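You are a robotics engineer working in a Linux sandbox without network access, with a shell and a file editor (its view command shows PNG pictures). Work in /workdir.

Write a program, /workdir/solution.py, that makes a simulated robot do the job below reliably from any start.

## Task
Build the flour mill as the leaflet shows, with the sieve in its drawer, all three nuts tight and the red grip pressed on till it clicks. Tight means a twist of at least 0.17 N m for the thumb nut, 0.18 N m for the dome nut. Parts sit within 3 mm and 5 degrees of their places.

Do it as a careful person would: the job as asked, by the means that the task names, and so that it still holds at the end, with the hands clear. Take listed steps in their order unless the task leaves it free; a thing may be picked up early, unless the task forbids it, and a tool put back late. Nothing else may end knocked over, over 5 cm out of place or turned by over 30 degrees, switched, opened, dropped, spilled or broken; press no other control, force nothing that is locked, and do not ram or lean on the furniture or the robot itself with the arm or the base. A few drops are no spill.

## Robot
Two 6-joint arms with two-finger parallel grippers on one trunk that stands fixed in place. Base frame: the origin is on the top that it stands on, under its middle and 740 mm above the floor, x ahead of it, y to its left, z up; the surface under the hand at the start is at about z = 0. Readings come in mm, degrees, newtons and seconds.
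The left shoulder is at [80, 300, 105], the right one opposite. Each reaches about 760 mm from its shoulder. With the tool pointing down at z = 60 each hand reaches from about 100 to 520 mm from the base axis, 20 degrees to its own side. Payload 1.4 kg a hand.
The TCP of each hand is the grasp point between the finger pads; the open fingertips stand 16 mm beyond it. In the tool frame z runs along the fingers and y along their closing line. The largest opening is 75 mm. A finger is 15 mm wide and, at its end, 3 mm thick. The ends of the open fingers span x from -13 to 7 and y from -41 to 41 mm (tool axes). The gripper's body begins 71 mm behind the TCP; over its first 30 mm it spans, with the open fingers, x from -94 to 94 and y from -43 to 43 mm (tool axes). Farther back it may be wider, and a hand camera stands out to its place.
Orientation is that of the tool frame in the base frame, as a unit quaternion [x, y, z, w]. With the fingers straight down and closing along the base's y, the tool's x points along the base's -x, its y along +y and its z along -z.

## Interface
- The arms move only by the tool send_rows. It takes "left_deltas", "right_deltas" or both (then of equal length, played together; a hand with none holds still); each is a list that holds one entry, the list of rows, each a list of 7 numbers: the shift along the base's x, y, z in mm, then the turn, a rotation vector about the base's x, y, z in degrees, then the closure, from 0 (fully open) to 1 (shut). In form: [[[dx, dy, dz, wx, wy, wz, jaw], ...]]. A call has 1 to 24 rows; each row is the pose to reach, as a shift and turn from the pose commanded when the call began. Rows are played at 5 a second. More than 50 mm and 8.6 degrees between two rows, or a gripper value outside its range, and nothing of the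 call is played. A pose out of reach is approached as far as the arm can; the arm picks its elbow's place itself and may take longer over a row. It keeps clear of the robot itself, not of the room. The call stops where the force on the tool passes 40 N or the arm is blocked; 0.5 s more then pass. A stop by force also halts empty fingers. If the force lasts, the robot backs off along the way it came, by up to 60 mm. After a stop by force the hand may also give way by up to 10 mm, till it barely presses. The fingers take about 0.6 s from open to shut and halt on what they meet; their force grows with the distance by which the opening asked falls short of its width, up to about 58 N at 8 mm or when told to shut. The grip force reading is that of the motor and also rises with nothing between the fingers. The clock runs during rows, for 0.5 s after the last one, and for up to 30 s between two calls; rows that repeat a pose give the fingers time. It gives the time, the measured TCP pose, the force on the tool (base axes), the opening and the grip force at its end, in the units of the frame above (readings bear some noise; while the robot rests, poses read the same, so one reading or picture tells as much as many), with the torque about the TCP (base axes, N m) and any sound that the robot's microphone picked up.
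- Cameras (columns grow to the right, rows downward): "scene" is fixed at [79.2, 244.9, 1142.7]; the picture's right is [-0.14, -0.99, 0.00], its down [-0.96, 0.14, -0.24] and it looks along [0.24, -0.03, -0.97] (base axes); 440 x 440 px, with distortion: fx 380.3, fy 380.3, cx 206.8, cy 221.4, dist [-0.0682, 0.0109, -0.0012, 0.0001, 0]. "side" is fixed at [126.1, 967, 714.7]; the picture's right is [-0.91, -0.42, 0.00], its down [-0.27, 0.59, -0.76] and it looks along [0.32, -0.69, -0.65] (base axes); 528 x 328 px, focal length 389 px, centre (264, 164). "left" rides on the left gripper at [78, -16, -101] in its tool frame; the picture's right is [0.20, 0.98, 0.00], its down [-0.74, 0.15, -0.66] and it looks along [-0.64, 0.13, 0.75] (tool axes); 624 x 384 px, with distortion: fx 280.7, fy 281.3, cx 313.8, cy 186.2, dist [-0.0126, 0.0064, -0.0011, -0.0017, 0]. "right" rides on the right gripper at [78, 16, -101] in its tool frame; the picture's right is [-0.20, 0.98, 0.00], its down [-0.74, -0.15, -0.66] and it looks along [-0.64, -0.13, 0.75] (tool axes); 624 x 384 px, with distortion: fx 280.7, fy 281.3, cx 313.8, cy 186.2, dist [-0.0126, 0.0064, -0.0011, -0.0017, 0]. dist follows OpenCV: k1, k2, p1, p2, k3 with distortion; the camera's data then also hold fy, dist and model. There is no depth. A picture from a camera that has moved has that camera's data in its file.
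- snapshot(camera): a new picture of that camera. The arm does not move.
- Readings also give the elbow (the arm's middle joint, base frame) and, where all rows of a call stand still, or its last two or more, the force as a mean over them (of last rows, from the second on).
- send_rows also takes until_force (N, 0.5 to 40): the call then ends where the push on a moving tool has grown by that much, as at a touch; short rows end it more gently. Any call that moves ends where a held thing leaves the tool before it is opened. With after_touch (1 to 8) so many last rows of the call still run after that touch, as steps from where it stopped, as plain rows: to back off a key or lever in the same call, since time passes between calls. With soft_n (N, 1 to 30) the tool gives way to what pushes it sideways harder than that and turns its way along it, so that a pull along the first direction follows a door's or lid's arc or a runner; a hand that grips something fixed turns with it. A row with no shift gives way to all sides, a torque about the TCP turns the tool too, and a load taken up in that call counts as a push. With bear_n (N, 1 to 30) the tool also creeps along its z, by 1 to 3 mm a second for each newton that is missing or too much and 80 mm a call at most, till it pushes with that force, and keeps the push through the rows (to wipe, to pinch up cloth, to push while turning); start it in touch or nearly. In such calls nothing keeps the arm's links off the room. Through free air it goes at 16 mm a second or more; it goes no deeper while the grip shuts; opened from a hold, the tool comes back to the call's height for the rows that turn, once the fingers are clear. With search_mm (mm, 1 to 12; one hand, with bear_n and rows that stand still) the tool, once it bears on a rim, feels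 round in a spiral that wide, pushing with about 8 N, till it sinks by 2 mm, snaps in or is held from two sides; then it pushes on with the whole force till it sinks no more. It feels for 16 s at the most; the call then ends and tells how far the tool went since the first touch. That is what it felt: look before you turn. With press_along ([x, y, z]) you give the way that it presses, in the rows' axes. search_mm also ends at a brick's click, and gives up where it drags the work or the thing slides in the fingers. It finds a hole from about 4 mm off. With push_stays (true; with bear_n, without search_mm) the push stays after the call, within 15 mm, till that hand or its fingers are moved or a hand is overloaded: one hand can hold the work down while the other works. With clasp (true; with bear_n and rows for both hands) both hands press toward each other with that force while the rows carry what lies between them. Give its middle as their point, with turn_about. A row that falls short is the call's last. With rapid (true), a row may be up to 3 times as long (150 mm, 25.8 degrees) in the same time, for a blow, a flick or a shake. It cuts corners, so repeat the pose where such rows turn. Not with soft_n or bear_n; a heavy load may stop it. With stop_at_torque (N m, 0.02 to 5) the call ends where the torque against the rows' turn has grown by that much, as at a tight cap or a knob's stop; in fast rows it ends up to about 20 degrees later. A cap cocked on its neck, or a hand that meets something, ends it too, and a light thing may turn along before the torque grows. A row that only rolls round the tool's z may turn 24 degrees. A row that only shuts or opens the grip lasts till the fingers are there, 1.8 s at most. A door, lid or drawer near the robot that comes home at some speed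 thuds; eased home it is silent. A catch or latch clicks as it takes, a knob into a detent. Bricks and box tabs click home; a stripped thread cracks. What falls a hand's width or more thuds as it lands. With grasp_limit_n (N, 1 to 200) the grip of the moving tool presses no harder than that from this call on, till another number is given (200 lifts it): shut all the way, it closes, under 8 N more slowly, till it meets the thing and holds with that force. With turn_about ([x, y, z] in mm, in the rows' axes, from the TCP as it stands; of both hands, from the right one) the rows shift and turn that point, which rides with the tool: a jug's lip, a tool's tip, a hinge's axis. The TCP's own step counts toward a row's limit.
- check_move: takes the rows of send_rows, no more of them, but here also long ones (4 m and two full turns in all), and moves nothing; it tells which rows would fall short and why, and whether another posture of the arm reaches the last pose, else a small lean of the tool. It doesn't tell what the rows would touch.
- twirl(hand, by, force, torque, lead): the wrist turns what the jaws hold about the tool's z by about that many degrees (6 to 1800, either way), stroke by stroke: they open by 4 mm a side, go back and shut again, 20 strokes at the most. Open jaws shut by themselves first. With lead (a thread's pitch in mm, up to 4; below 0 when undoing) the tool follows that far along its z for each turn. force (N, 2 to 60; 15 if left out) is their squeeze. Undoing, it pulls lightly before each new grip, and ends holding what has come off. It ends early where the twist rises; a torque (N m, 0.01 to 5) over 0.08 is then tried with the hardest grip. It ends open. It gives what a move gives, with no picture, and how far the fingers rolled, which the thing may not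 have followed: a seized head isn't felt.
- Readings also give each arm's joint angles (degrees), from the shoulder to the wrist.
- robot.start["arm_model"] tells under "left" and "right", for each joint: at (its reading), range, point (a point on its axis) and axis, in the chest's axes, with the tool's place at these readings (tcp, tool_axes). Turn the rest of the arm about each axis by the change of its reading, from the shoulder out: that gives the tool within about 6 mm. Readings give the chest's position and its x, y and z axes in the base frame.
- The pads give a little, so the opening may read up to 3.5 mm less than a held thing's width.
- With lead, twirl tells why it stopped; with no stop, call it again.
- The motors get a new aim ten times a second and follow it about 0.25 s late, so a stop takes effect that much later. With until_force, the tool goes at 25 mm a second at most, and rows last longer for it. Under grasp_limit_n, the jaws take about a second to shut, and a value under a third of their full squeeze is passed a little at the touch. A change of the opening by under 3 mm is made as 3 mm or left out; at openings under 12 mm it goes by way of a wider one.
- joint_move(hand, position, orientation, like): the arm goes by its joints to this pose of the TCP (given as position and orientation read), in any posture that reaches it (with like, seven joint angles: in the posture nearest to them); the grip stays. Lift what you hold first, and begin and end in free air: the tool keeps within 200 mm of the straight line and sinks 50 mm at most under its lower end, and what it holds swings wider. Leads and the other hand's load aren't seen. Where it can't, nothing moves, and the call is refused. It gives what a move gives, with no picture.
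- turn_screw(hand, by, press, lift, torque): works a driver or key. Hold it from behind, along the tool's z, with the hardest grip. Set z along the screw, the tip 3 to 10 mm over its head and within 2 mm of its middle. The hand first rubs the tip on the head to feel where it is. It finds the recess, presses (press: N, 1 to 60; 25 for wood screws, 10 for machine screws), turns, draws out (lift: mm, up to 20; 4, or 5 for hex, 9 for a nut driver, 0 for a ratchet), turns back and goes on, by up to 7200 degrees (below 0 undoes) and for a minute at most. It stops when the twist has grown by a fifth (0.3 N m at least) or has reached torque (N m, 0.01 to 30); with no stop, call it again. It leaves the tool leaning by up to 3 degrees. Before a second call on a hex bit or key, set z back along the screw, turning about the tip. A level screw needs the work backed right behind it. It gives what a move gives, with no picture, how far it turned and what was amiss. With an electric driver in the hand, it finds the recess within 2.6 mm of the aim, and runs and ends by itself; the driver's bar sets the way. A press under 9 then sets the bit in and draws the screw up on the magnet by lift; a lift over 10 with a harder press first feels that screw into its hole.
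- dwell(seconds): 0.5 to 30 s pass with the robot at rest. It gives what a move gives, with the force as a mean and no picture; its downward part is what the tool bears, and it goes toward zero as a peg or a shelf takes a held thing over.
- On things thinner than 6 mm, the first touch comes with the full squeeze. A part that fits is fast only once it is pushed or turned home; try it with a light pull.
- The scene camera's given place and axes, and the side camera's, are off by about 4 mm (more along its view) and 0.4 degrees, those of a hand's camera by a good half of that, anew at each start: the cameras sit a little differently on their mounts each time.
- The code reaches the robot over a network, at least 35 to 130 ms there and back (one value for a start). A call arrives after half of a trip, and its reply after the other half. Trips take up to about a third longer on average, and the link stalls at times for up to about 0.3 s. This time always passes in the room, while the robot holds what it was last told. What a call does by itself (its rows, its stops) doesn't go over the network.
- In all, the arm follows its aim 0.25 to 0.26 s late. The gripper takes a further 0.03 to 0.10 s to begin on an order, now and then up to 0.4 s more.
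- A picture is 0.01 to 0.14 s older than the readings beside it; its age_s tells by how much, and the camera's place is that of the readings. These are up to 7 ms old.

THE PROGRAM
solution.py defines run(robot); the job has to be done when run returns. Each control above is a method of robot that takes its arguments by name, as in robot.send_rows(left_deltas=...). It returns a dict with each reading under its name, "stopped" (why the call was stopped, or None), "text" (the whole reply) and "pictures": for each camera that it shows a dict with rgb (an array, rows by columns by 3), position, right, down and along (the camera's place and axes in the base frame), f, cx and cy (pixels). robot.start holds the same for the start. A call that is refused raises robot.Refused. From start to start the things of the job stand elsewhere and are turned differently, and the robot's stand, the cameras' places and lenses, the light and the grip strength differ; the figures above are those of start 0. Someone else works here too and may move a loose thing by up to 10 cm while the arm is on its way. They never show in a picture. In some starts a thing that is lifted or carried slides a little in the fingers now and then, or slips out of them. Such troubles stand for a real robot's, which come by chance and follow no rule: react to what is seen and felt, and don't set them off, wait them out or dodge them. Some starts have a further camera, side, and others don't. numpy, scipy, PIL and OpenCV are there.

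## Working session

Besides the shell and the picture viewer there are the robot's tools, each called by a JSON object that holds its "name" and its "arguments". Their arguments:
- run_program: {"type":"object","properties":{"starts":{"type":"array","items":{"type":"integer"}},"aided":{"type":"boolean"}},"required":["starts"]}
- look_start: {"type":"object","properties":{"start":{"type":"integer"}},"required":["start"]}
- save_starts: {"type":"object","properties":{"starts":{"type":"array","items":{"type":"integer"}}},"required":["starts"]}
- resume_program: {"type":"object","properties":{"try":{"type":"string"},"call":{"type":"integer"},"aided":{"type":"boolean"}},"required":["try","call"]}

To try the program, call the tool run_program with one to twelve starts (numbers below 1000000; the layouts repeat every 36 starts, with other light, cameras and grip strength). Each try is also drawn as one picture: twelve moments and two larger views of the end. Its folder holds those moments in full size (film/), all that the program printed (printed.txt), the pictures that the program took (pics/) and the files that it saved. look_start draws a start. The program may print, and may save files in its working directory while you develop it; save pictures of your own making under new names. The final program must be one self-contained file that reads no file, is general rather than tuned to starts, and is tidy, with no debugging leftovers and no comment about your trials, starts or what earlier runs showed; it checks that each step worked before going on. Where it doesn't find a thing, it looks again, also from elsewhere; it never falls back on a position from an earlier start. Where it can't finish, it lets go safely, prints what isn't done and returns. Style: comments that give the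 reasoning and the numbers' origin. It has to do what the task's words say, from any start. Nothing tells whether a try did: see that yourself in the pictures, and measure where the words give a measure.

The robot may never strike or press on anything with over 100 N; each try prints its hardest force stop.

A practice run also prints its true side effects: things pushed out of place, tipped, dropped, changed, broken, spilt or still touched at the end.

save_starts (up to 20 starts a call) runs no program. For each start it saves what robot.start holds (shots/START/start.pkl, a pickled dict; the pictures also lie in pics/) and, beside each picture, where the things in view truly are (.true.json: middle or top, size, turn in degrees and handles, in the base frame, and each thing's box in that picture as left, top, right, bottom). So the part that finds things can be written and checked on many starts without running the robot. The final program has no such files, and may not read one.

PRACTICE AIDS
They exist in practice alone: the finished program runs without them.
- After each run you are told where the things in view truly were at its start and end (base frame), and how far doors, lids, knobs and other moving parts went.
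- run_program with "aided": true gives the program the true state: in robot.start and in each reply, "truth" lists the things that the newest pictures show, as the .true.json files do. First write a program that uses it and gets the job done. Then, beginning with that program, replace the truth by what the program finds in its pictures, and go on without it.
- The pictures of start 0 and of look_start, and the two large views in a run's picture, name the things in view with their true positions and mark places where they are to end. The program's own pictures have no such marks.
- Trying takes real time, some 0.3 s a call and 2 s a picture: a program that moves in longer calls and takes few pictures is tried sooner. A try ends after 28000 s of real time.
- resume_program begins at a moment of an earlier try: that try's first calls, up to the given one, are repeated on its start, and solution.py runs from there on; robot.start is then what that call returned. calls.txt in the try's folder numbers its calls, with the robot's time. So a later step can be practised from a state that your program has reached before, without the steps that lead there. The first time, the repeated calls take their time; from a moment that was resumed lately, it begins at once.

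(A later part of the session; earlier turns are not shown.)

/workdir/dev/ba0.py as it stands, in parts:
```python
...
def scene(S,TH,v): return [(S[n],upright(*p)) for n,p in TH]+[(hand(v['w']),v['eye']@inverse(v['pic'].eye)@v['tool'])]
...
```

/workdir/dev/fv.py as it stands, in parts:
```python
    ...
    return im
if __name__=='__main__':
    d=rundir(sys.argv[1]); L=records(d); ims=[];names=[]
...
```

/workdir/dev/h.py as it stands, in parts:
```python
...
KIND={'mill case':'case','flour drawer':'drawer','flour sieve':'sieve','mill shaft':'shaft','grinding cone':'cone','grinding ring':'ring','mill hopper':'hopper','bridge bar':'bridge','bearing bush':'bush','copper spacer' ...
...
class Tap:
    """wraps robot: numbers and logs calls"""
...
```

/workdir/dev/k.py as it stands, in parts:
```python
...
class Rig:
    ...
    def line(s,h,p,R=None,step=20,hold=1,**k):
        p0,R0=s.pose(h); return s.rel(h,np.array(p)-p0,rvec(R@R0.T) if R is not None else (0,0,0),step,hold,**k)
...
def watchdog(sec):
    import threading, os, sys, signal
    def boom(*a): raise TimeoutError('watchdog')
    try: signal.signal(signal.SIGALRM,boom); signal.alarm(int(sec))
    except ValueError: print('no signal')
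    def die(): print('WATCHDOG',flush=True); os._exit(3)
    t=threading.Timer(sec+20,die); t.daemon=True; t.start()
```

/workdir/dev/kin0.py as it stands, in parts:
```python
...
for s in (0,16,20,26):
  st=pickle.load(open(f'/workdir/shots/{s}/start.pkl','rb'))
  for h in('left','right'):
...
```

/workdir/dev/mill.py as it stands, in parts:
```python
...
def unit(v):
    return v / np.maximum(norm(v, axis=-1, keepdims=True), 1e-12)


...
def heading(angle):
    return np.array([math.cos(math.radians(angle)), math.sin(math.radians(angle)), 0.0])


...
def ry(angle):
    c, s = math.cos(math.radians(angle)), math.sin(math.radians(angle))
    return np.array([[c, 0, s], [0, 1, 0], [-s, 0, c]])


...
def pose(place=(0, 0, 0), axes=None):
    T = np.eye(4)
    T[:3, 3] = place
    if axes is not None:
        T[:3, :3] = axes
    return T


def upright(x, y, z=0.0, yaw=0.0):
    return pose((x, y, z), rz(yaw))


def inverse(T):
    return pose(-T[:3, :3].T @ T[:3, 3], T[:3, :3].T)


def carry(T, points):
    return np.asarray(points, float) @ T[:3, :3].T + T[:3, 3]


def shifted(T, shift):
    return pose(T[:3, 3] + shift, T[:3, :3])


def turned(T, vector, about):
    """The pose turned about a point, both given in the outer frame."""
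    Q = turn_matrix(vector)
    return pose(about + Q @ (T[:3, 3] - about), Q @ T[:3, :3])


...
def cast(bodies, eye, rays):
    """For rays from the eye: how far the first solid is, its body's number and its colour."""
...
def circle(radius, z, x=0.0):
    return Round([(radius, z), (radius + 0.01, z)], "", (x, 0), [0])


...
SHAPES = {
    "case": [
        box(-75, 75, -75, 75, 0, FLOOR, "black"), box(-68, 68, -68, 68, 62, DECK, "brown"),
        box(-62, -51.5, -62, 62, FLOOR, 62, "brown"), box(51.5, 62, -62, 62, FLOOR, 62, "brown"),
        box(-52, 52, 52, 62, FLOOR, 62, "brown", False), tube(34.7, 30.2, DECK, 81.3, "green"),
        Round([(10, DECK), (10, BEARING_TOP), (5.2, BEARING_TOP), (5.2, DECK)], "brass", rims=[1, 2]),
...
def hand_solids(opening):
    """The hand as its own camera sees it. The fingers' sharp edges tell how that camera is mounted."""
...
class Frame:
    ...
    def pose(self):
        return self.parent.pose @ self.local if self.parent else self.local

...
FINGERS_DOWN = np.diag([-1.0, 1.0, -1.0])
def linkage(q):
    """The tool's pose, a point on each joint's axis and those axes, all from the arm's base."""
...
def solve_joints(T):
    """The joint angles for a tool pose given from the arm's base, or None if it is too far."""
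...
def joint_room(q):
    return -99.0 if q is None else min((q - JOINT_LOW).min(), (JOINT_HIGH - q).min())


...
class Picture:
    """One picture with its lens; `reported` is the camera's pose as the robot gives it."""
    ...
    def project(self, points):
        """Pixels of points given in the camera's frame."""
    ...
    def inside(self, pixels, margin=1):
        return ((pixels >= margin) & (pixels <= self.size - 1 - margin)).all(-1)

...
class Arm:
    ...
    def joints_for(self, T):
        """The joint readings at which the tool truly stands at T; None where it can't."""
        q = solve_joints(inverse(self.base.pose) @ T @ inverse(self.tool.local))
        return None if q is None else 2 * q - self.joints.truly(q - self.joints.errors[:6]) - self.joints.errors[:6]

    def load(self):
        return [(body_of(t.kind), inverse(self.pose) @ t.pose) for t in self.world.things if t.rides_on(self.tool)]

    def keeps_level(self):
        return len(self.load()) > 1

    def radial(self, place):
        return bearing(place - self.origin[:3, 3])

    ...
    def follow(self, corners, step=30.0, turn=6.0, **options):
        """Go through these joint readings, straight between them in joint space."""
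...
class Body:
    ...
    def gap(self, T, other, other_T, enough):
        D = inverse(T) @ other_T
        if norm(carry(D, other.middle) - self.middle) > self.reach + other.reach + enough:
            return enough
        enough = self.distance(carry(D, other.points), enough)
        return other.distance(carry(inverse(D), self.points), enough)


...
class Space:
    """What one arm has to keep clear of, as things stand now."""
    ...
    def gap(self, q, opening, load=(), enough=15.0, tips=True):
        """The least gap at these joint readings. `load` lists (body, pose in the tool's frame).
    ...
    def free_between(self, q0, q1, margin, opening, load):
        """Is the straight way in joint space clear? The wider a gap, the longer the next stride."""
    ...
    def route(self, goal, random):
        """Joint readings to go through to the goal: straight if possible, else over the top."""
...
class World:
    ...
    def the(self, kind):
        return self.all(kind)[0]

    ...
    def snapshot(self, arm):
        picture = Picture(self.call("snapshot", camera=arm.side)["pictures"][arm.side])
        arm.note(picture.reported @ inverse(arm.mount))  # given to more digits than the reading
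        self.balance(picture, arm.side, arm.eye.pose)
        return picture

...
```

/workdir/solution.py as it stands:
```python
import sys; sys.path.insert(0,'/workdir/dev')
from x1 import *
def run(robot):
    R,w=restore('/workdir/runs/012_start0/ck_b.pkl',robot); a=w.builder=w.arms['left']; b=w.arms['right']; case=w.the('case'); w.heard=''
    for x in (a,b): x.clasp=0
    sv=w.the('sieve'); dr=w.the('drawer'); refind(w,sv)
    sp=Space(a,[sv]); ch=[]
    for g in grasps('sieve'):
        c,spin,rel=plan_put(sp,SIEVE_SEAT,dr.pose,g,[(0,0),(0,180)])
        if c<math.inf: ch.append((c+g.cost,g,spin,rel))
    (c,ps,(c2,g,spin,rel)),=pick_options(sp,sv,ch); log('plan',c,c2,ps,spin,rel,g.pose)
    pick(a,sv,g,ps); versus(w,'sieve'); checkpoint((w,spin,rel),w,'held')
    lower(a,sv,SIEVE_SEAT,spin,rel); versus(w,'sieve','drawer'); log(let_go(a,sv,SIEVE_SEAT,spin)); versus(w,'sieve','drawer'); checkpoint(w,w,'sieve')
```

```bash
cd /workdir; cat dev/h.py dev/x1.py; cat dev/last.sh dev/brief.sh; cat dev/build.py; grep -n "def watchdog" -A14 dev/k.py
```

```text
"""dev harness: logging, overlays, truth, checkpoints"""
import sys,os,time,pickle,json,traceback,glob
sys.path.insert(0,'/workdir/dev')
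import mill; from mill import *
from k import watchdog
np.set_printoptions(precision=1,suppress=True,linewidth=170)
KIND={'mill case':'case','flour drawer':'drawer','flour sieve':'sieve','mill shaft':'shaft','grinding cone':'cone','grinding ring':'ring','mill hopper':'hopper','bridge bar':'bridge','bearing bush':'bush','copper spacer':'spacer','crank grip':'grip'}
LOG=[None]; N=[0]; T0=time.time()
def log(*a):
    if LOG[0] is None: LOG[0]=open('log.txt','w')
    print(*a,file=LOG[0],flush=True)
def tpose(t):
    k=KIND.get(t['name'],t['name']); T=upright(t['centre'][0],t['centre'][1],t['foot_top_z'][0],t['yaw'])
    if k=='drawer': T=T@pose((0,20,0))
    if k=='crank': T=T@pose((-42,0,0))
    return k,T
def from_truth(w,things,grip=None,sig=2.0):
    seen={}
    for t in things:
        k,T=tpose(t)
        if k not in SHAPES: continue
        th=w.all(k)[seen.get(k,0)]; seen[k]=seen.get(k,0)+1; th.put(None,T,lying(k,sig,2)); th.known=True
    s=w.the('shaft').place; ps=sorted((p.place for p in w.all('pillar')),key=lambda p:norm(p-s))
    r=w.the('rack'); r.put(None,upright(ps[0][0],ps[0][1],0,bearing(s-ps[1])-90),lying('rack',sig,2)); r.known=True
    if grip: g=w.the('grip'); g.put(None,upright(*grip),lying('grip',4,0)); g.known=True
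def overlay(w,pic,eye,res,z=2):
    im=cv2.resize(pic.rgb[:,:,::-1],None,fx=z,fy=z,interpolation=cv2.INTER_CUBIC)
    for t,ok in res.items():
        if ok is None: continue
        s=Sight(pic,eye,t.solids,t.pose,w.hiders(t))
        for u in s.pixels(s.points): cv2.circle(im,tuple(np.round((u+.5)*z-.5).astype(int)),0 if ok else 1,(255,255,0) if ok else (255,0,255),-1)
    return im[::-1,::-1].copy()
class Tap:
    """wraps robot: numbers and logs calls"""
    def __init__(s,robot): s.robot=robot; s.start=robot.start; s.Refused=robot.Refused; s.last=robot.start
    def __getattr__(s,name):
        def f(**k):
            N[0]+=1; t0=time.time()
            try: r=getattr(s.robot,name)(**k)
            except s.Refused as e: log(N[0],name,'REFUSED',e); raise
            if 'truth' in r: s.truth=r['truth']
            if name=='snapshot':
                c=k['camera']; os.makedirs('raw',exist_ok=True); pickle.dump({a:b for a,b in r['pictures'][c].items() if a!='rgb'},open(f'raw/{N[0]:04d}_{c}.pkl','wb')); cv2.imwrite(f'raw/{N[0]:04d}_{c}.png',r['pictures'][c]['rgb'][:,:,::-1],[cv2.IMWRITE_PNG_COMPRESSION,1])
            if name=='send_rows':
                h=[x for x in k if x.endswith('_deltas')][0]; rows=k[h][0]; h=h[:-7]
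                odd=[l for l in r['text'].split('\n') if not l.startswith(('left_','right_','time','chest','left joints','right joints','truth'))]
                log(N[0],f"t={r['time']:.1f} r{time.time()-t0:.1f}",h[0],len(rows),'d',np.array(rows[-1][:6]),'j%.2f'%rows[-1][6],{a:b for a,b in k.items() if not a.endswith('_deltas')} or '','got',np.array(r[h+'_position'])-s.last[h+'_position'],turn_vector(read_pose(r,h)[:3,:3]@read_pose(s.last,h)[:3,:3].T),'z',r[h+'_position'][2],'w',r[h+'_gripper_width'],r[h+'_grasp_force'],'F',np.array(r.get(h+'_mean force',r[h+'_wrist_force'])),'M',r[h+'_ft_torque'],odd or '',r['stopped'] or '')
            elif name!='snapshot': log(N[0],name,{a:b for a,b in k.items() if not a.endswith('_deltas')},[l for l in r['text'].split('\n') if not l.startswith(('left_','right_','time','chest','left joints','right joints','truth'))])
            if 'time' in r: s.last=r
            return r
        return f
FITS=[]
def log_fit(self,picture,eye,thing,found,wide):
    link=self.belief.link(thing,eye)
    with open('fits.pkl','ab') as f: pickle.dump(dict(n=N[0],lens=(picture.focal,picture.centre,picture.dist),table=picture.table,eye=eye.pose,kind=thing.kind,T=thing.pose,cov=link@self.belief.cov@link.T,nudge=found.nudge,edge=found.edge,fill=found.fill,good=found.good,wide=wide,others=[(t.kind,t.pose) for t in self.things if t.known and t is not thing],hands=[(a.width,a.pose) for a in self.arms.values()]),f)
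    FITS.append(f"{thing.kind}{' WIDE' if wide else ''}{'' if found.good else ' BAD'} n{found.count} e{found.edge:.2f} f{-1 if found.fill is None else found.fill:.2f} s{found.surprise:.0f} d{norm(found.nudge[:3]):.1f}")
World.log_fit=log_fit
_look=World.look; _snap=World.snapshot
def snap(self,arm): self.lastpic=_snap(self,arm); return self.lastpic
def look(self,arm,*wanted,**k):
    FITS.clear(); t=time.time(); res=_look(self,arm,*wanted,**k)
    log(N[0],'look',f'{time.time()-t:.1f}s',' | '.join(FITS))
    if SAVE[0]: os.makedirs('ov',exist_ok=True); cv2.imwrite(f'ov/{N[0]:04d}.jpg',overlay(self,self.lastpic,arm.eye.pose,self.seen),[1,88])
    return res
SAVE=[True]
World.look=look; World.snapshot=snap
def checkpoint(obj,w,name):
    r,p=w.robot,getattr(w,'lastpic',None); w.robot=None; w.lastpic=None
    pickle.dump((N[0],obj),open(f'ck_{name}.pkl','wb')); w.robot=r; log('== checkpoint',name,'call',N[0],f'real {time.time()-T0:.0f}s')
def restore(path,robot):
    watchdog(1500); N[0],w=pickle.load(open(path,'rb')); w.robot=Tap(robot)
    for t in w.things: t.solids=SHAPES[t.kind]
    return w.robot,w

def versus(w,*kinds):
    """estimate against truth for things in the newest pictures"""
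    for t in getattr(w.robot,'truth',[]):
        k,T=tpose(t)
        if k in kinds:
            th=min(w.all(k),key=lambda x:norm(x.place-T[:3,3])); log('   truth',k,t['centre'],t['foot_top_z'],'yaw',t['yaw'],'tilt',t.get('tilt'),'| est',th.place,'yaw %.1f lean %.1f'%(yaw_of(th.pose),lean_of(th.pose)))
World.note=lambda self,*a: log('  *',*a)

def refind(w,t):
    """dev: take the thing's place from the truth"""
    w.robot.snapshot(camera='scene'); L=[tpose(x) for x in w.robot.truth]; others=[o for o in w.all(t.kind) if o is not t]
    L=[T for k,T in L if k==t.kind and all(norm(o.place-T[:3,3])>10 for o in others)]
    t.put(None,L[0],lying(t.kind,2,2)); t.known=True; log('refound',t.kind,t.place)
def fetch(w,a,t,g):
    for i in range(2):
        c,spin=plan_pick(Space(a,[t]),t.kind,t.pose,g)
        try: return pick(a,t,g,spin)
        except Trouble as e: log('TROUBLE',e); a.move(lifted(a.pose,60)); refind(w,t)
    raise Trouble('fetch')
def sync(w,robot):
    for s,a in w.arms.items():
        a.note(read_pose(robot.start,s)); a.aim=a.read; a.width=a.opening=robot.start[s+'_gripper_width']
def tr(w,name,near=None):
    L=[t for t in w.robot.truth if t['name']==name]
    return min(L,key=lambda t:-t['centre'][2]) if L else None
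from h import *
import h
def setup(robot,grip=None):
    watchdog(900)
    R=Tap(robot); w=World(R); from_truth(w,robot.start['truth']['things'] if isinstance(robot.start['truth'],dict) else robot.start['truth'],grip)
    for s,a in w.arms.items(): w.set_mount(a,Picture(R.start['pictures'][s]))
    return R,w
def take(w,a,t):
    sp=Space(a,[t]); best=min(((plan_pick(sp,t.kind,t.pose,g),g) for g in grasps(t.kind)),key=lambda x:x[0][0]+x[1].cost)
    (c,spin),g=best; log('pick',t.kind,c,spin,g.cost); pick(a,t,g,spin); return g

def plan(w,a,t,seat):
    t0=time.time(); case=w.the('case'); sp=Space(a,[t]); T=case.pose@upright(seat.x,0,seat.z); out=[]
    for g in grasps(t.kind):
        c1,spin=plan_pick(sp,t.kind,t.pose,g)
        if c1==math.inf: continue
        c2,put=plan_put(sp,seat,T,g); out.append((c1+c2+g.cost,c1,c2,g,spin,put))
    b=min(out,key=lambda x:x[0]); log('plan',t.kind,np.array(b[:3]),'lean',round(180-lean_of(b[3].pose)),b[4:],f'{time.time()-t0:.1f}s'); return b[3:]
def do(w,a,seat):
    case=w.the('case'); t=next(t for t in w.all(seat.kind) if not t.rides_on(case))
    g,spin,put=plan(w,a,t,seat); pick(a,t,g,spin); lower(a,t,seat,*put); versus(w,t.kind,'case')
#!/bin/bash
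d=$(ls -d /workdir/runs/* | tail -1); echo $d; sed -E 's/ +/ /g; s/\[ /[/g; s/ \]/]/g' $d/log.txt | cut -c1-${1:-230}; tail -5 $d/printed.txt | cut -c1-300; date
#!/bin/bash
/workdir/dev/last.sh ${1:-200} | grep -vE '^[0-9]+ t=' 
"""concatenate src/p*.py -> dev/mill.py (library for dev) ; with 'final' also -> solution.py"""
import glob,sys
s='\n\n'.join(open(f).read().rstrip()+'\n' for f in sorted(glob.glob('/workdir/src/p*.py')))
open('/workdir/dev/mill.py','w').write(s)
if 'final' in sys.argv: open('/workdir/solution.py','w').write(s)
80:def watchdog(sec):
81-    import threading, os, sys, signal
82-    def boom(*a): raise TimeoutError('watchdog')
83-    try: signal.signal(signal.SIGALRM,boom); signal.alarm(int(sec))
84-    except ValueError: print('no signal')
85-    def die(): print('WATCHDOG',flush=True); os._exit(3)
86-    t=threading.Timer(sec+20,die); t.daemon=True; t.start()
```

```bash
cd /workdir; export PYTHONPATH=$PYTHONPATH:/workdir/tmp:/workdir/dev:/workdir/src OMP_NUM_THREADS=1; python dev/build.py; cat > tmp/r1.py <<'E'
from h import *
n,(w,spin,rel)=pickle.load(open('runs/040_start0/ck_held.pkl','rb'))
a=w.arms['left']; sv=w.the('sieve'); dr=w.the('drawer')
T=dr.pose@upright(0,-8.5,46+16,spin)@inverse(sv.local)
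q=a.joints_for(T); print(q,a.joints.read)
sp=Space(a); print(sp.gap(q,2,a.load()),sp.gap(a.joints.read,2,a.load()))
for t in np.linspace(0,1,11):
    qq=a.joints.read+(q-a.joints.read)*t
    print(round(t,1),round(sp.gap(qq,2,a.load(),60),1),round(sp.gap(qq,2,[],60),1),(a.base.pose@linkage(qq)[0])[:3,3])
E
python tmp/r1.py
python - <<'E'
import cv2,numpy as np,glob
ims=[cv2.imread(sorted(glob.glob(f'/workdir/shots/{s}/pics/*scene.png'))[0]) for s in range(12)]
cv2.imwrite('/workdir/tmp/m.png',np.vstack([np.hstack(ims[i:i+4]) for i in (0,4,8)]))
E
```

```text
[ 63.7 -14.3 124.4  57.4 -12.2 -44.8] [ 28.4   8.2 110.3  47.5  -9.  -30.5]
14.257391714227715 10.784025912217238
0.0 10.7 39.5 [355.9 446.7  57.7]
0.1 19.1 44.3 [338.  459.   62.3]
0.2 9.1 48.6 [319.8 469.7  66.5]
0.3 -1.9 49.5 [301.2 478.7  70.3]
0.4 1.4 37.5 [282.5 486.1  73.8]
0.5 4.4 26.5 [263.7 491.9  76.8]
0.6 7.1 14.3 [245.2 496.1  79.5]
0.7 9.3 15.4 [226.8 498.7  81.8]
0.8 11.3 15.9 [208.9 499.9  83.7]
0.9 13.0 17.1 [191.5 499.7  85.2]
1.0 14.3 18.3 [174.7 498.3  86.4]
```

View /workdir/tmp/m.png

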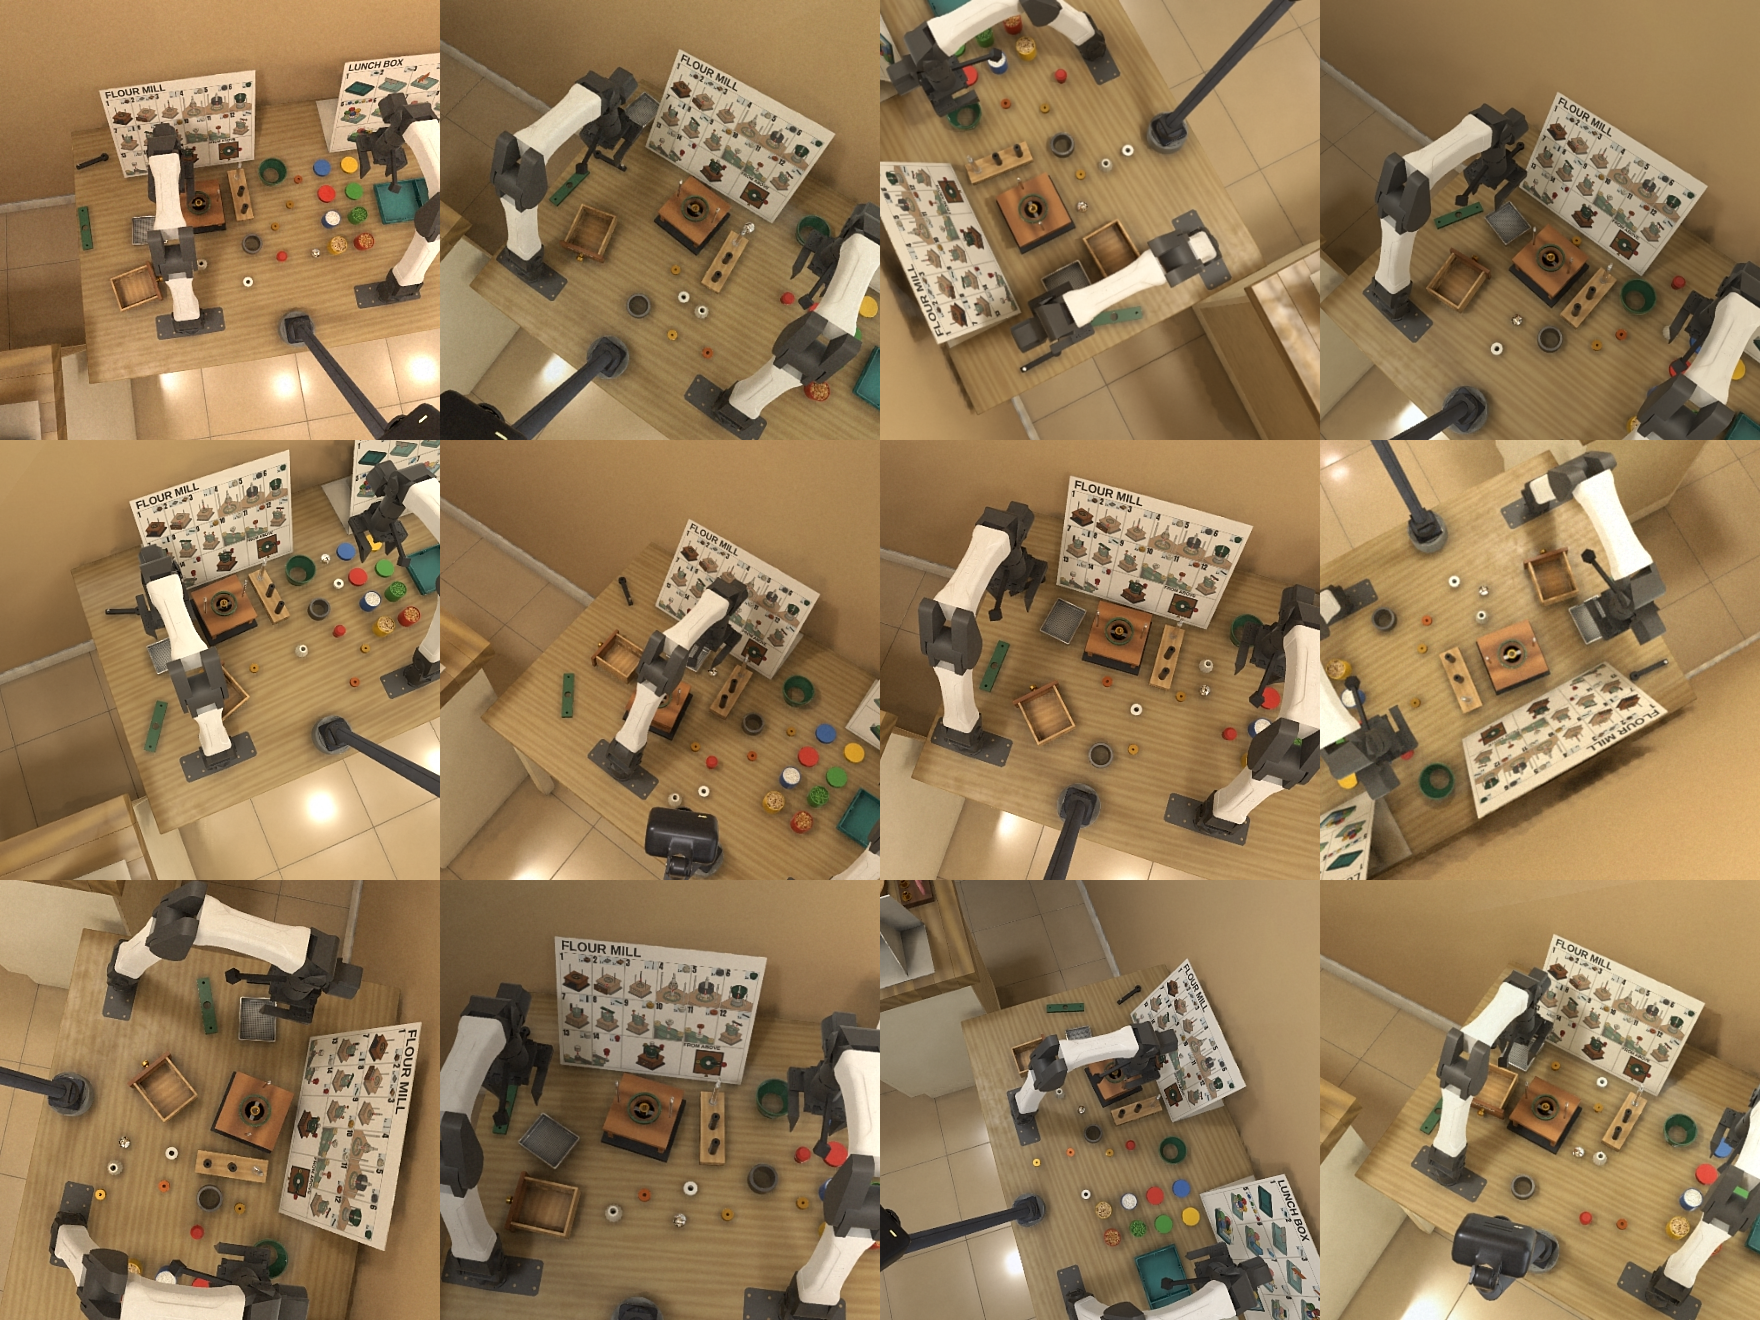

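```bash
cd /workdir; export PYTHONPATH=$PYTHONPATH:/workdir/tmp:/workdir/dev:/workdir/src OMP_NUM_THREADS=1; cat >> tmp/r1.py <<'E'
print('---')
def raised(q,height,inward=0):
    T = sp.base @ linkage(q)[0]
    out = heading(a.radial(T[:3, 3]))
    T = shifted(T, UP * height - out * inward)
    for lean in (0, 8, 16, 24, 32, 44):
        high = a.joints_for(turned(T, np.cross(out, UP) * lean, T[:3, 3]))
        if joint_room(high) > 2: return high
for lv in (110,150,190):
    A=raised(a.joints.read,lv-57); B=raised(q,lv-86); print(lv,A,B)
    for p0,p1 in ((a.joints.read,A),(A,B),(B,q)):
        print([round(sp.gap(p0+(p1-p0)*t,2,a.load(),60),1) for t in np.linspace(0,1,11)], sp.free_between(p0,p1,8.7,2,a.load()))
print(a.width, sv.local, a.keeps_level())
try: print(sp.route(q,w.random))
except Trouble as e: print(e)
E
python tmp/r1.py | sed -n '/---/,$p'; tail -30 runs/040_start0/printed.txt
```

```text
---
110 [ 28.7   6.1 100.2  56.7  -9.9 -25.8] [ 64.  -14.9 119.4  60.2 -13.1 -40. ]
[np.float64(10.7), np.float64(6.6), np.float64(4.4), np.float64(4.3), np.float64(3.8), np.float64(3.4), np.float64(3.8), np.float64(3.8), np.float64(5.7), np.float64(9.3), np.float64(14.8)] False
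[np.float64(14.8), np.float64(19.3), np.float64(32.0), np.float64(40.7), np.float64(41.2), np.float64(41.1), np.float64(39.8), np.float64(39.3), np.float64(39.1), np.float64(37.6), np.float64(35.8)] True
[np.float64(35.8), np.float64(33.7), np.float64(31.5), np.float64(29.4), np.float64(27.2), np.float64(25.1), np.float64(22.9), np.float64(20.8), np.float64(18.6), np.float64(16.4), np.float64(14.3)] True
150 [ 28.7   6.4  90.8  65.9  -9.9 -25.7] [ 63.9 -14.3 109.9  69.2 -13.1 -39.9]
[np.float64(10.7), np.float64(5.6), np.float64(4.8), np.float64(4.4), np.float64(3.8), np.float64(6.0), np.float64(15.6), np.float64(25.1), np.float64(34.6), np.float64(43.8), np.float64(21.8)] False
[np.float64(21.8), np.float64(22.2), np.float64(22.6), np.float64(23.1), np.float64(23.7), np.float64(24.3), np.float64(25.0), np.float64(25.8), np.float64(26.6), np.float64(27.4), np.float64(28.4)] True
[np.float64(28.4), np.float64(28.4), np.float64(28.4), np.float64(28.4), np.float64(51.1), np.float64(45.0), np.float64(38.2), np.float64(32.7), np.float64(26.5), np.float64(20.4), np.float64(14.3)] True
190 [ 28.6   8.2  79.5  75.4  -9.9 -25.7] [ 63.8 -12.5  99.2  78.  -13.1 -39.9]
[np.float64(10.7), np.float64(5.1), np.float64(5.1), np.float64(4.9), np.float64(12.3), np.float64(26.0), np.float64(39.6), np.float64(21.8), np.float64(21.8), np.float64(21.8), np.float64(21.8)] False
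[np.float64(21.8), np.float64(22.2), np.float64(22.6), np.float64(23.1), np.float64(23.7), np.float64(24.3), np.float64(25.0), np.float64(25.7), np.float64(26.6), np.float64(27.4), np.float64(28.3)] True
[np.float64(28.3), np.float64(28.3), np.float64(28.3), np.float64(28.3), np.float64(28.3), np.float64(28.3), np.float64(28.3), np.float64(43.6), np.float64(34.3), np.float64(24.5), np.float64(14.3)] True
2.0 [[  1.   -0.   -0.3   3.1]
 [ -0.   -1.   -0.  -51.6]
 [ -0.3   0.   -1.   23.8]
 [  0.    0.    0.    1. ]] False
no clear way
Traceback (most recent call last):
  File "solution.py", line 13, in run
    lower(a,sv,SIEVE_SEAT,spin,rel); versus(w,'sieve','drawer'); log(let_go(a,sv,SIEVE_SEAT,spin)); versus(w,'sieve','drawer'); checkpoint(w,w,'sieve')
    ~~~~~^^^^^^^^^^^^^^^^^^^^^^^^^^
  File "/workdir/dev/mill.py", line 1633, in lower
    arm.travel(goal(seat.gates[0] + 16, None))
    ~~~~~~~~~~^^^^^^^^^^^^^^^^^^^^^^^^^^^^^^^^
  File "/workdir/dev/mill.py", line 932, in travel
    stopped = self.follow(Space(self).route(goal, self.world.random))
                          ~~~~~~~~~~~~~~~~~^^^^^^^^^^^^^^^^^^^^^^^^^
  File "/workdir/dev/mill.py", line 1126, in route
    raise Trouble("no clear way")
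mill.Trouble: no clear way
```

```bash
cd /workdir; export PYTHONPATH=$PYTHONPATH:/workdir/tmp:/workdir/dev:/workdir/src OMP_NUM_THREADS=1; cat > tmp/lay.py <<'E'
from h import *
def truth_of(s):
    d={}
    for f in glob.glob(f'/workdir/shots/{s}/pics/*.true.json'):
        j=json.load(open(f)); L=j['things'] if isinstance(j,dict) else j
        for t in L: d[(t['name'],tuple(t['centre'][:2]))]=t
    return list(d.values())
if __name__=='__main__':
    names=collections.Counter()
    im=np.full((1000,1500,3),255,np.uint8)
    def px(x,y): return (int(750-y),int(800-x))
    cols={}
    rng=np.random.default_rng(1)
    for s in range(36):
        for t in truth_of(s):
            names[t['name']]+=1
            k=KIND.get(t['name'],t['name'])
            c=cols.setdefault(k,tuple(int(v) for v in rng.integers(0,220,3))) if k in SHAPES else (200,200,200)
            cv2.circle(im,px(*t['centre'][:2]),4,c,-1)
            if k in SHAPES: cv2.putText(im,k[:3],px(*t['centre'][:2]),0,0.35,c,1)
    for y in (300,-300): cv2.circle(im,px(60,y),50,(0,0,0),2)
    for x in range(0,701,100): cv2.line(im,px(x,-700),px(x,700),(230,230,230),1)
    for y in range(-700,701,100): cv2.line(im,px(0,y),px(700,y),(230,230,230),1)
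    cv2.imwrite('/workdir/tmp/m.png',im); print(names)
    print(truth_of(0)[:2])
    C=np.array([pickle.load(open(f'/workdir/shots/{s}/start.pkl','rb'))['pictures']['scene']['position'] for s in range(40)]); print(C.min(0),C.max(0))
    print([round(pickle.load(open(f'/workdir/shots/{s}/start.pkl','rb'))['pictures']['scene']['f']) for s in range(40)])
E
python tmp/lay.py
```

```text
Counter({'pillar': 72, 'thumb nut': 72, 'mill case': 36, 'flour drawer': 36, 'flour sieve': 36, 'mill shaft': 36, 'grinding cone': 36, 'grinding ring': 36, 'mill hopper': 36, 'bridge bar': 36, 'bearing bush': 36, 'copper spacer': 36, 'crank': 36, 'dome nut': 36})
[{'name': 'mill case', 'centre': [398.0, 226.0, 85.0], 'size': [150.0, 150.0, 170.0], 'yaw': -91.0, 'tilt': 0, 'foot_top_z': [0.0, 170.0], 'box': [-17, -17, 333, 295]}, {'name': 'flour drawer', 'centre': [185.0, 432.0, 24.0], 'size': [120.0, 141.0, 48.0], 'yaw': 13.0, 'tilt': 0, 'foot_top_z': [0.0, 48.0]}]
[-282.2 -237.7  626.2] [ 625.8  496.7 1523. ]
[380, 413, 576, 423, 402, 576, 428, 422, 456, 498, 358, 563, 384, 453, 426, 382, 494, 482, 550, 576, 576, 386, 490, 448, 513, 397, 576, 421, 401, 451, 423, 557, 576, 394, 403, 508, 252, 417, 265, 576]
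```

View /workdir/tmp/m.png

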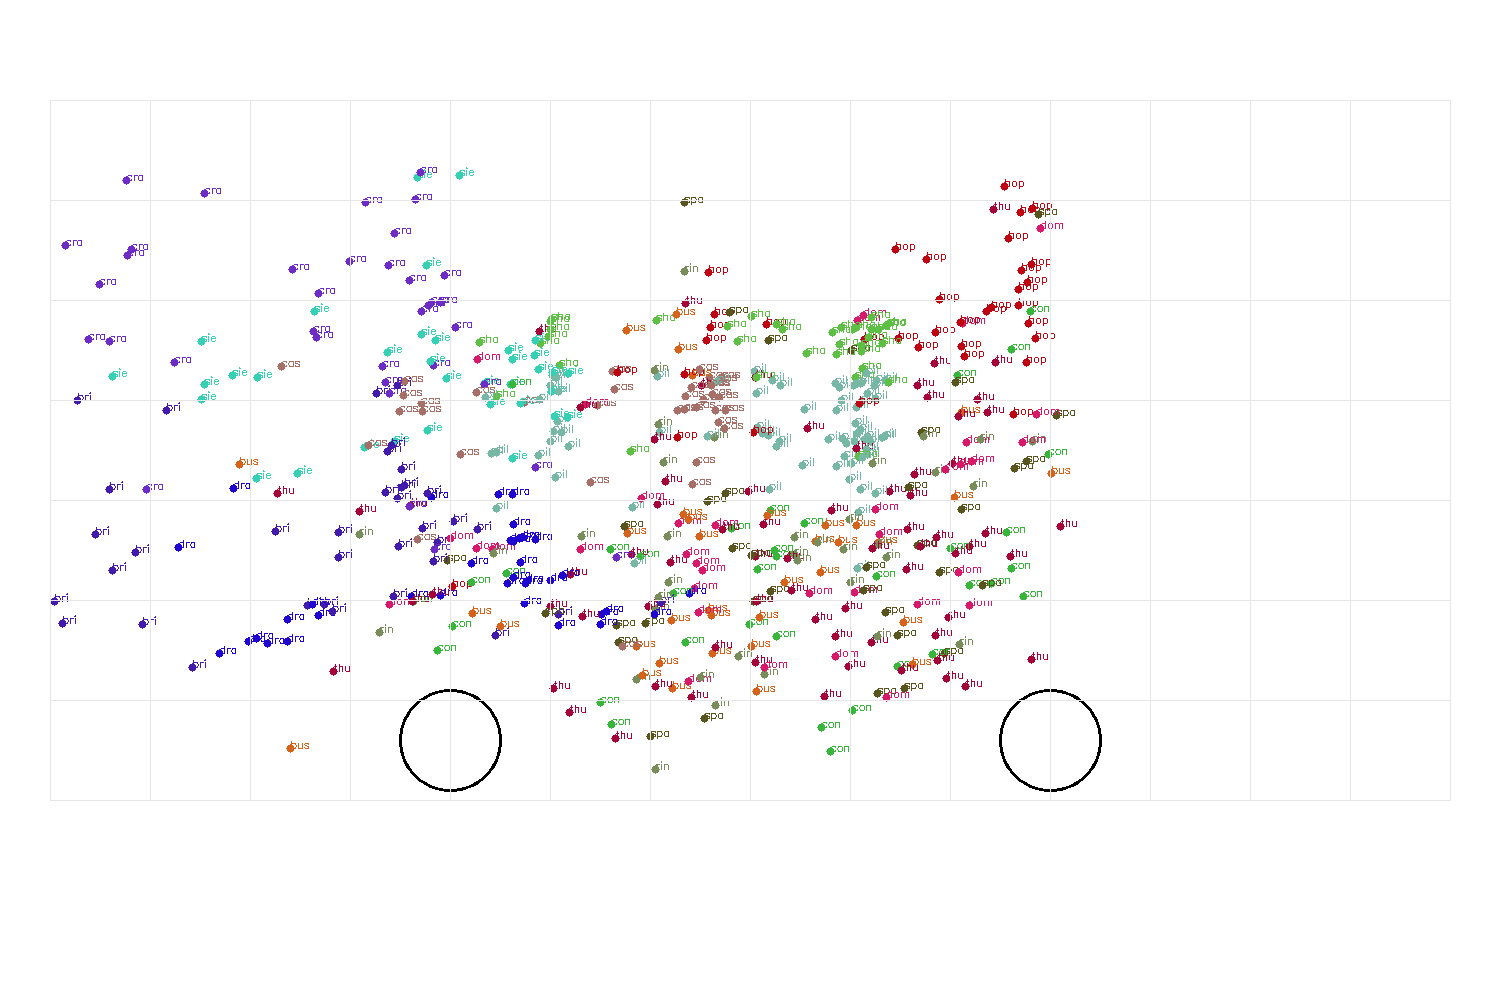

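```bash
cd /workdir; export PYTHONPATH=$PYTHONPATH:/workdir/tmp:/workdir/dev:/workdir/src OMP_NUM_THREADS=1; cat > tmp/cov.py <<'E'
from h import *
from lay import truth_of
class Rb:
    def __init__(s,n): s.start=pickle.load(open(f'/workdir/shots/{n}/start.pkl','rb'))
w=World(Rb(0))
P=[(KIND.get(t['name'],t['name']),np.array(t['centre']),s) for s in range(36) for t in truth_of(s)]
pts=np.array([p[1] for p in P])
for r,z,lean in ((210,220,10),(200,215,8),(190,215,8),(180,215,8),(220,225,13),(170,210,6),(160,210,6)):
    T=pose((r,0,z-105),ry(-lean)@FINGERS_DOWN); q=solve_joints(T)
    if q is None: print(r,z,lean,'none'); continue
    best=np.full(len(pts),1e9); cnt=np.zeros(len(pts))
    for side,angs in (('left',(-65,-10,45,100)),('right',(65,10))):
        a=w.arms[side]; pic=Picture(w.robot.start['pictures'][side])
        for an in angs:
            qq=q.copy(); qq[0]=an; tool=a.origin@linkage(qq)[0]; eye=tool@a.mount
            c=carry(inverse(eye),pts); ok=(c[:,2]>0)&pic.inside(pic.project(c),12)
            ok&=cast([([s for s in hand_solids(75.) if s.reach],tool)],eye[:3,3],unit(pts-eye[:3,3]))[1]<0
            best=np.where(ok,np.minimum(best,c[:,2]/281),best); cnt+=ok
    print(r,z,lean,q.round(),'room',round(joint_room(q),1),'self',round(Space(w.arms['left']).gap(q,75,enough=100)),'eye z',eye[2,3].round(),'unseen',(best>100).sum(),'mm/px',np.percentile(best,[50,90,99]),'cnt',np.percentile(cnt,[10,50]))
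print([(P[i][0],P[i][1][:2]) for i in np.flatnonzero(best>100)])
E
python tmp/cov.py
```

```text
210 220 10 [ 0. -9. 90. 89. -0.  0.] room -1.2 self 52 eye z 305.0 unseen 45 mm/px [1.2e+00 1.9e+00 1.0e+09] cnt [1. 2.]
200 215 8 [  0. -10.  92.  90.  -0.   0.] room -2.1 self 46 eye z 303.0 unseen 42 mm/px [1.2e+00 1.9e+00 1.0e+09] cnt [1. 2.]
190 215 8 [  0. -12.  93.  90.  -0.   0.] room -2.5 self 43 eye z 303.0 unseen 38 mm/px [1.2e+00 1.8e+00 1.0e+09] cnt [1. 2.]
180 215 8 [  0. -14.  95.  91.  -0.   0.] room -3.0 self 39 eye z 303.0 unseen 37 mm/px [1.2e+00 1.8e+00 1.0e+09] cnt [1. 2.]
220 225 13 [ 0. -9. 89. 87. -0.  0.] room 0.6 self 57 eye z 305.0 unseen 46 mm/px [1.2e+00 2.0e+00 1.0e+09] cnt [1. 2.]
170 210 6 [  0. -14.  97.  92.  -0.   0.] room -3.9 self 34 eye z 301.0 unseen 33 mm/px [1.2e+00 1.6e+00 1.0e+09] cnt [1. 2.]
160 210 6 [  0. -16.  98.  92.  -0.   0.] room -4.5 self 31 eye z 301.0 unseen 25 mm/px [1.2e+00 1.6e+00 1.0e+09] cnt [1. 3.]
[('crank', array([607., 546.])), ('spacer', array([ 147., -194.])), ('shaft', array([484.,  -1.])), ('ring', array([ 156., -209.])), ('thumb nut', array([ 114., -215.])), ('drawer', array([197., 226.])), ('cone', array([199., 337.])), ('thumb nut', array([ 122., -196.])), ('thumb nut', array([ 141., -281.])), ('ring', array([168., 371.])), ('cone', array([174., 298.])), ('thumb nut', array([112., 197.])), ('cone', array([ 204., -273.])), ('bridge', array([165., 255.])), ('cone', array([ 98., 150.])), ('bush', array([187., 278.])), ('dome nut', array([196., 361.])), ('thumb nut', array([ 140., -187.])), ('bridge', array([204., 357.])), ('cone', array([150., 313.])), ('bush', array([174., 250.])), ('thumb nut', array([206., 318.])), ('thumb nut', array([129., 417.])), ('thumb nut', array([199., 338.])), ('thumb nut', array([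 88., 181.]))]
```

```bash
cd /workdir; export PYTHONPATH=$PYTHONPATH:/workdir/tmp:/workdir/dev:/workdir/src OMP_NUM_THREADS=1; cat > tmp/cov.py <<'E'
from h import *
from lay import truth_of
class Rb:
    def __init__(s,n): s.start=pickle.load(open(f'/workdir/shots/{n}/start.pkl','rb'))
w=World(Rb(0))
P=[(KIND.get(t['name'],t['name']),np.array(t['centre']),s) for s in range(36) for t in truth_of(s)]
pts=np.array([p[1] for p in P])
def cov(side,an,roll):
    a=w.arms[side]; pic=Picture(w.robot.start['pictures'][side])
    tool=a.origin@linkage(np.array([an,-8,88,85,0,roll]))[0]; eye=tool@a.mount
    c=carry(inverse(eye),pts); ok=(c[:,2]>0)&pic.inside(pic.project(c),12)
    ok&=cast([([s for s in hand_solids(75.) if s.reach],tool)],eye[:3,3],unit(pts-eye[:3,3]))[1]<0
    return np.where(ok,c[:,2]/281,9)
print(w.arms['left'].origin@linkage(np.array([0,-8,88,85,0,0]))[0])
V={(s,an,r):cov(s,an,r) for s,rng in (('left',range(-70,126,15)),('right',range(-125,71,15))) for an in rng for r in (-110,-80,-40,0,40,80,110)}
best=np.full(len(pts),3.0); second=best.copy()
for i in range(9):
    def val(v): b=np.minimum(best,V[v]); s=np.minimum(second,np.maximum(best,V[v])); return (b**2).sum()+0.3*(s**2).sum()
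    v=min(V,key=val); second=np.minimum(second,np.maximum(best,V[v])); best=np.minimum(best,V[v]); print(v,(best>2.9).sum(),(second>2.9).sum(),np.percentile(best,[50,90,99]))
for views in ([('left',-65,0),('left',-10,0),('left',50,0),('left',-45,100),('left',80,-100),('right',65,0),('right',10,0),('right',-30,100)],
   [('left',-60,0),('left',-50,90),('left',0,0),('left',55,0),('left',90,-90),('right',60,0),('right',0,0),('right',-50,90)]):
    A=np.sort([cov(*v) for v in views],axis=0); print((A[0]>3).sum(),(A[1]>3).sum(),np.percentile(A[0],[50,90,99]),[(P[i][0],P[i][1][:2]) for i in np.flatnonzero(A[0]>3)])
E
python tmp/cov.py
```

```text
[[ -1.    0.    0.3 293.8]
 [  0.    1.    0.  300. ]
 [ -0.3   0.   -1.  224.6]
 [  0.    0.    0.    1. ]]
('right', 70, -40) 118 576 [1.7 3.  3. ]
('right', 70, -80) 21 252 [1.5 2.  3. ]
('left', -40, 40) 8 107 [1.3 1.8 3. ]
('left', -10, 0) 6 86 [1.2 1.6 2.7]
('right', 55, 110) 2 25 [1.2 1.6 2.2]
('left', 20, 40) 2 21 [1.2 1.5 1.9]
('right', 25, -110) 2 8 [1.1 1.4 1.9]
('left', -40, 110) 2 3 [1.1 1.4 1.8]
('left', 5, 80) 1 3 [1.1 1.3 1.8]
2 64 [1.2 1.6 2.1] [('bridge', array([243., 412.])), ('bridge', array([269., 475.]))]
9 100 [1.1 1.5 9. ] [('bridge', array([271., 273.])), ('dome nut', array([251., 258.])), ('drawer', array([238., 230.])), ('drawer', array([260., 240.])), ('dome nut', array([252., 274.])), ('bridge', array([269., 475.])), ('ring', array([247., 257.])), ('drawer', array([237., 279.])), ('drawer', array([259., 237.]))]
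```

```bash
cd /workdir; cat > solution.py <<'E'
import sys; sys.path.insert(0,'/workdir/dev')
from h import *
def run(robot):
    watchdog(240); t0=time.time()
    R=Tap(robot); w=World(R); out=dict(start=robot.start,views=[],truth=[])
    def Q(an,roll): return np.array([an,-8,88,85,0,roll],float)
    for side,views,park in (('right',[(-30,100),(10,0),(65,0),(60,-70)],-125),('left',[(-65,0),(-45,100),(-10,0),(50,0),(80,-100)],125)):
        a=w.arms[side]; T=a.read
        qs=[solve_joints(inverse(a.origin)@pose((*T[:2,3],z),ry(-l)@FINGERS_DOWN)) for z,l in ((135,2),(170,9),(205,16),(232,22))]
        a.follow(qs+[Q(0,0)])
        for v in views:
            a.follow([Q(*v)],step=45,turn=8)
            r=R.snapshot(camera=side); out['views'].append((side,v,r['pictures'][side],{s:b.read for s,b in w.arms.items()})); out['truth'].append(r.get('truth'))
        a.follow([Q(park,0)],step=45,turn=8)
    r=R.snapshot(camera='scene'); out['scene']=r['pictures']['scene']; out['reads']={s:b.read for s,b in w.arms.items()}; out['truth'].append(r.get('truth'))
    pickle.dump(out,open('survey.pkl','wb')); print('real',time.time()-t0,'from',t0,'sim',R.last['time'])
E
```

```text
(no output)
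```

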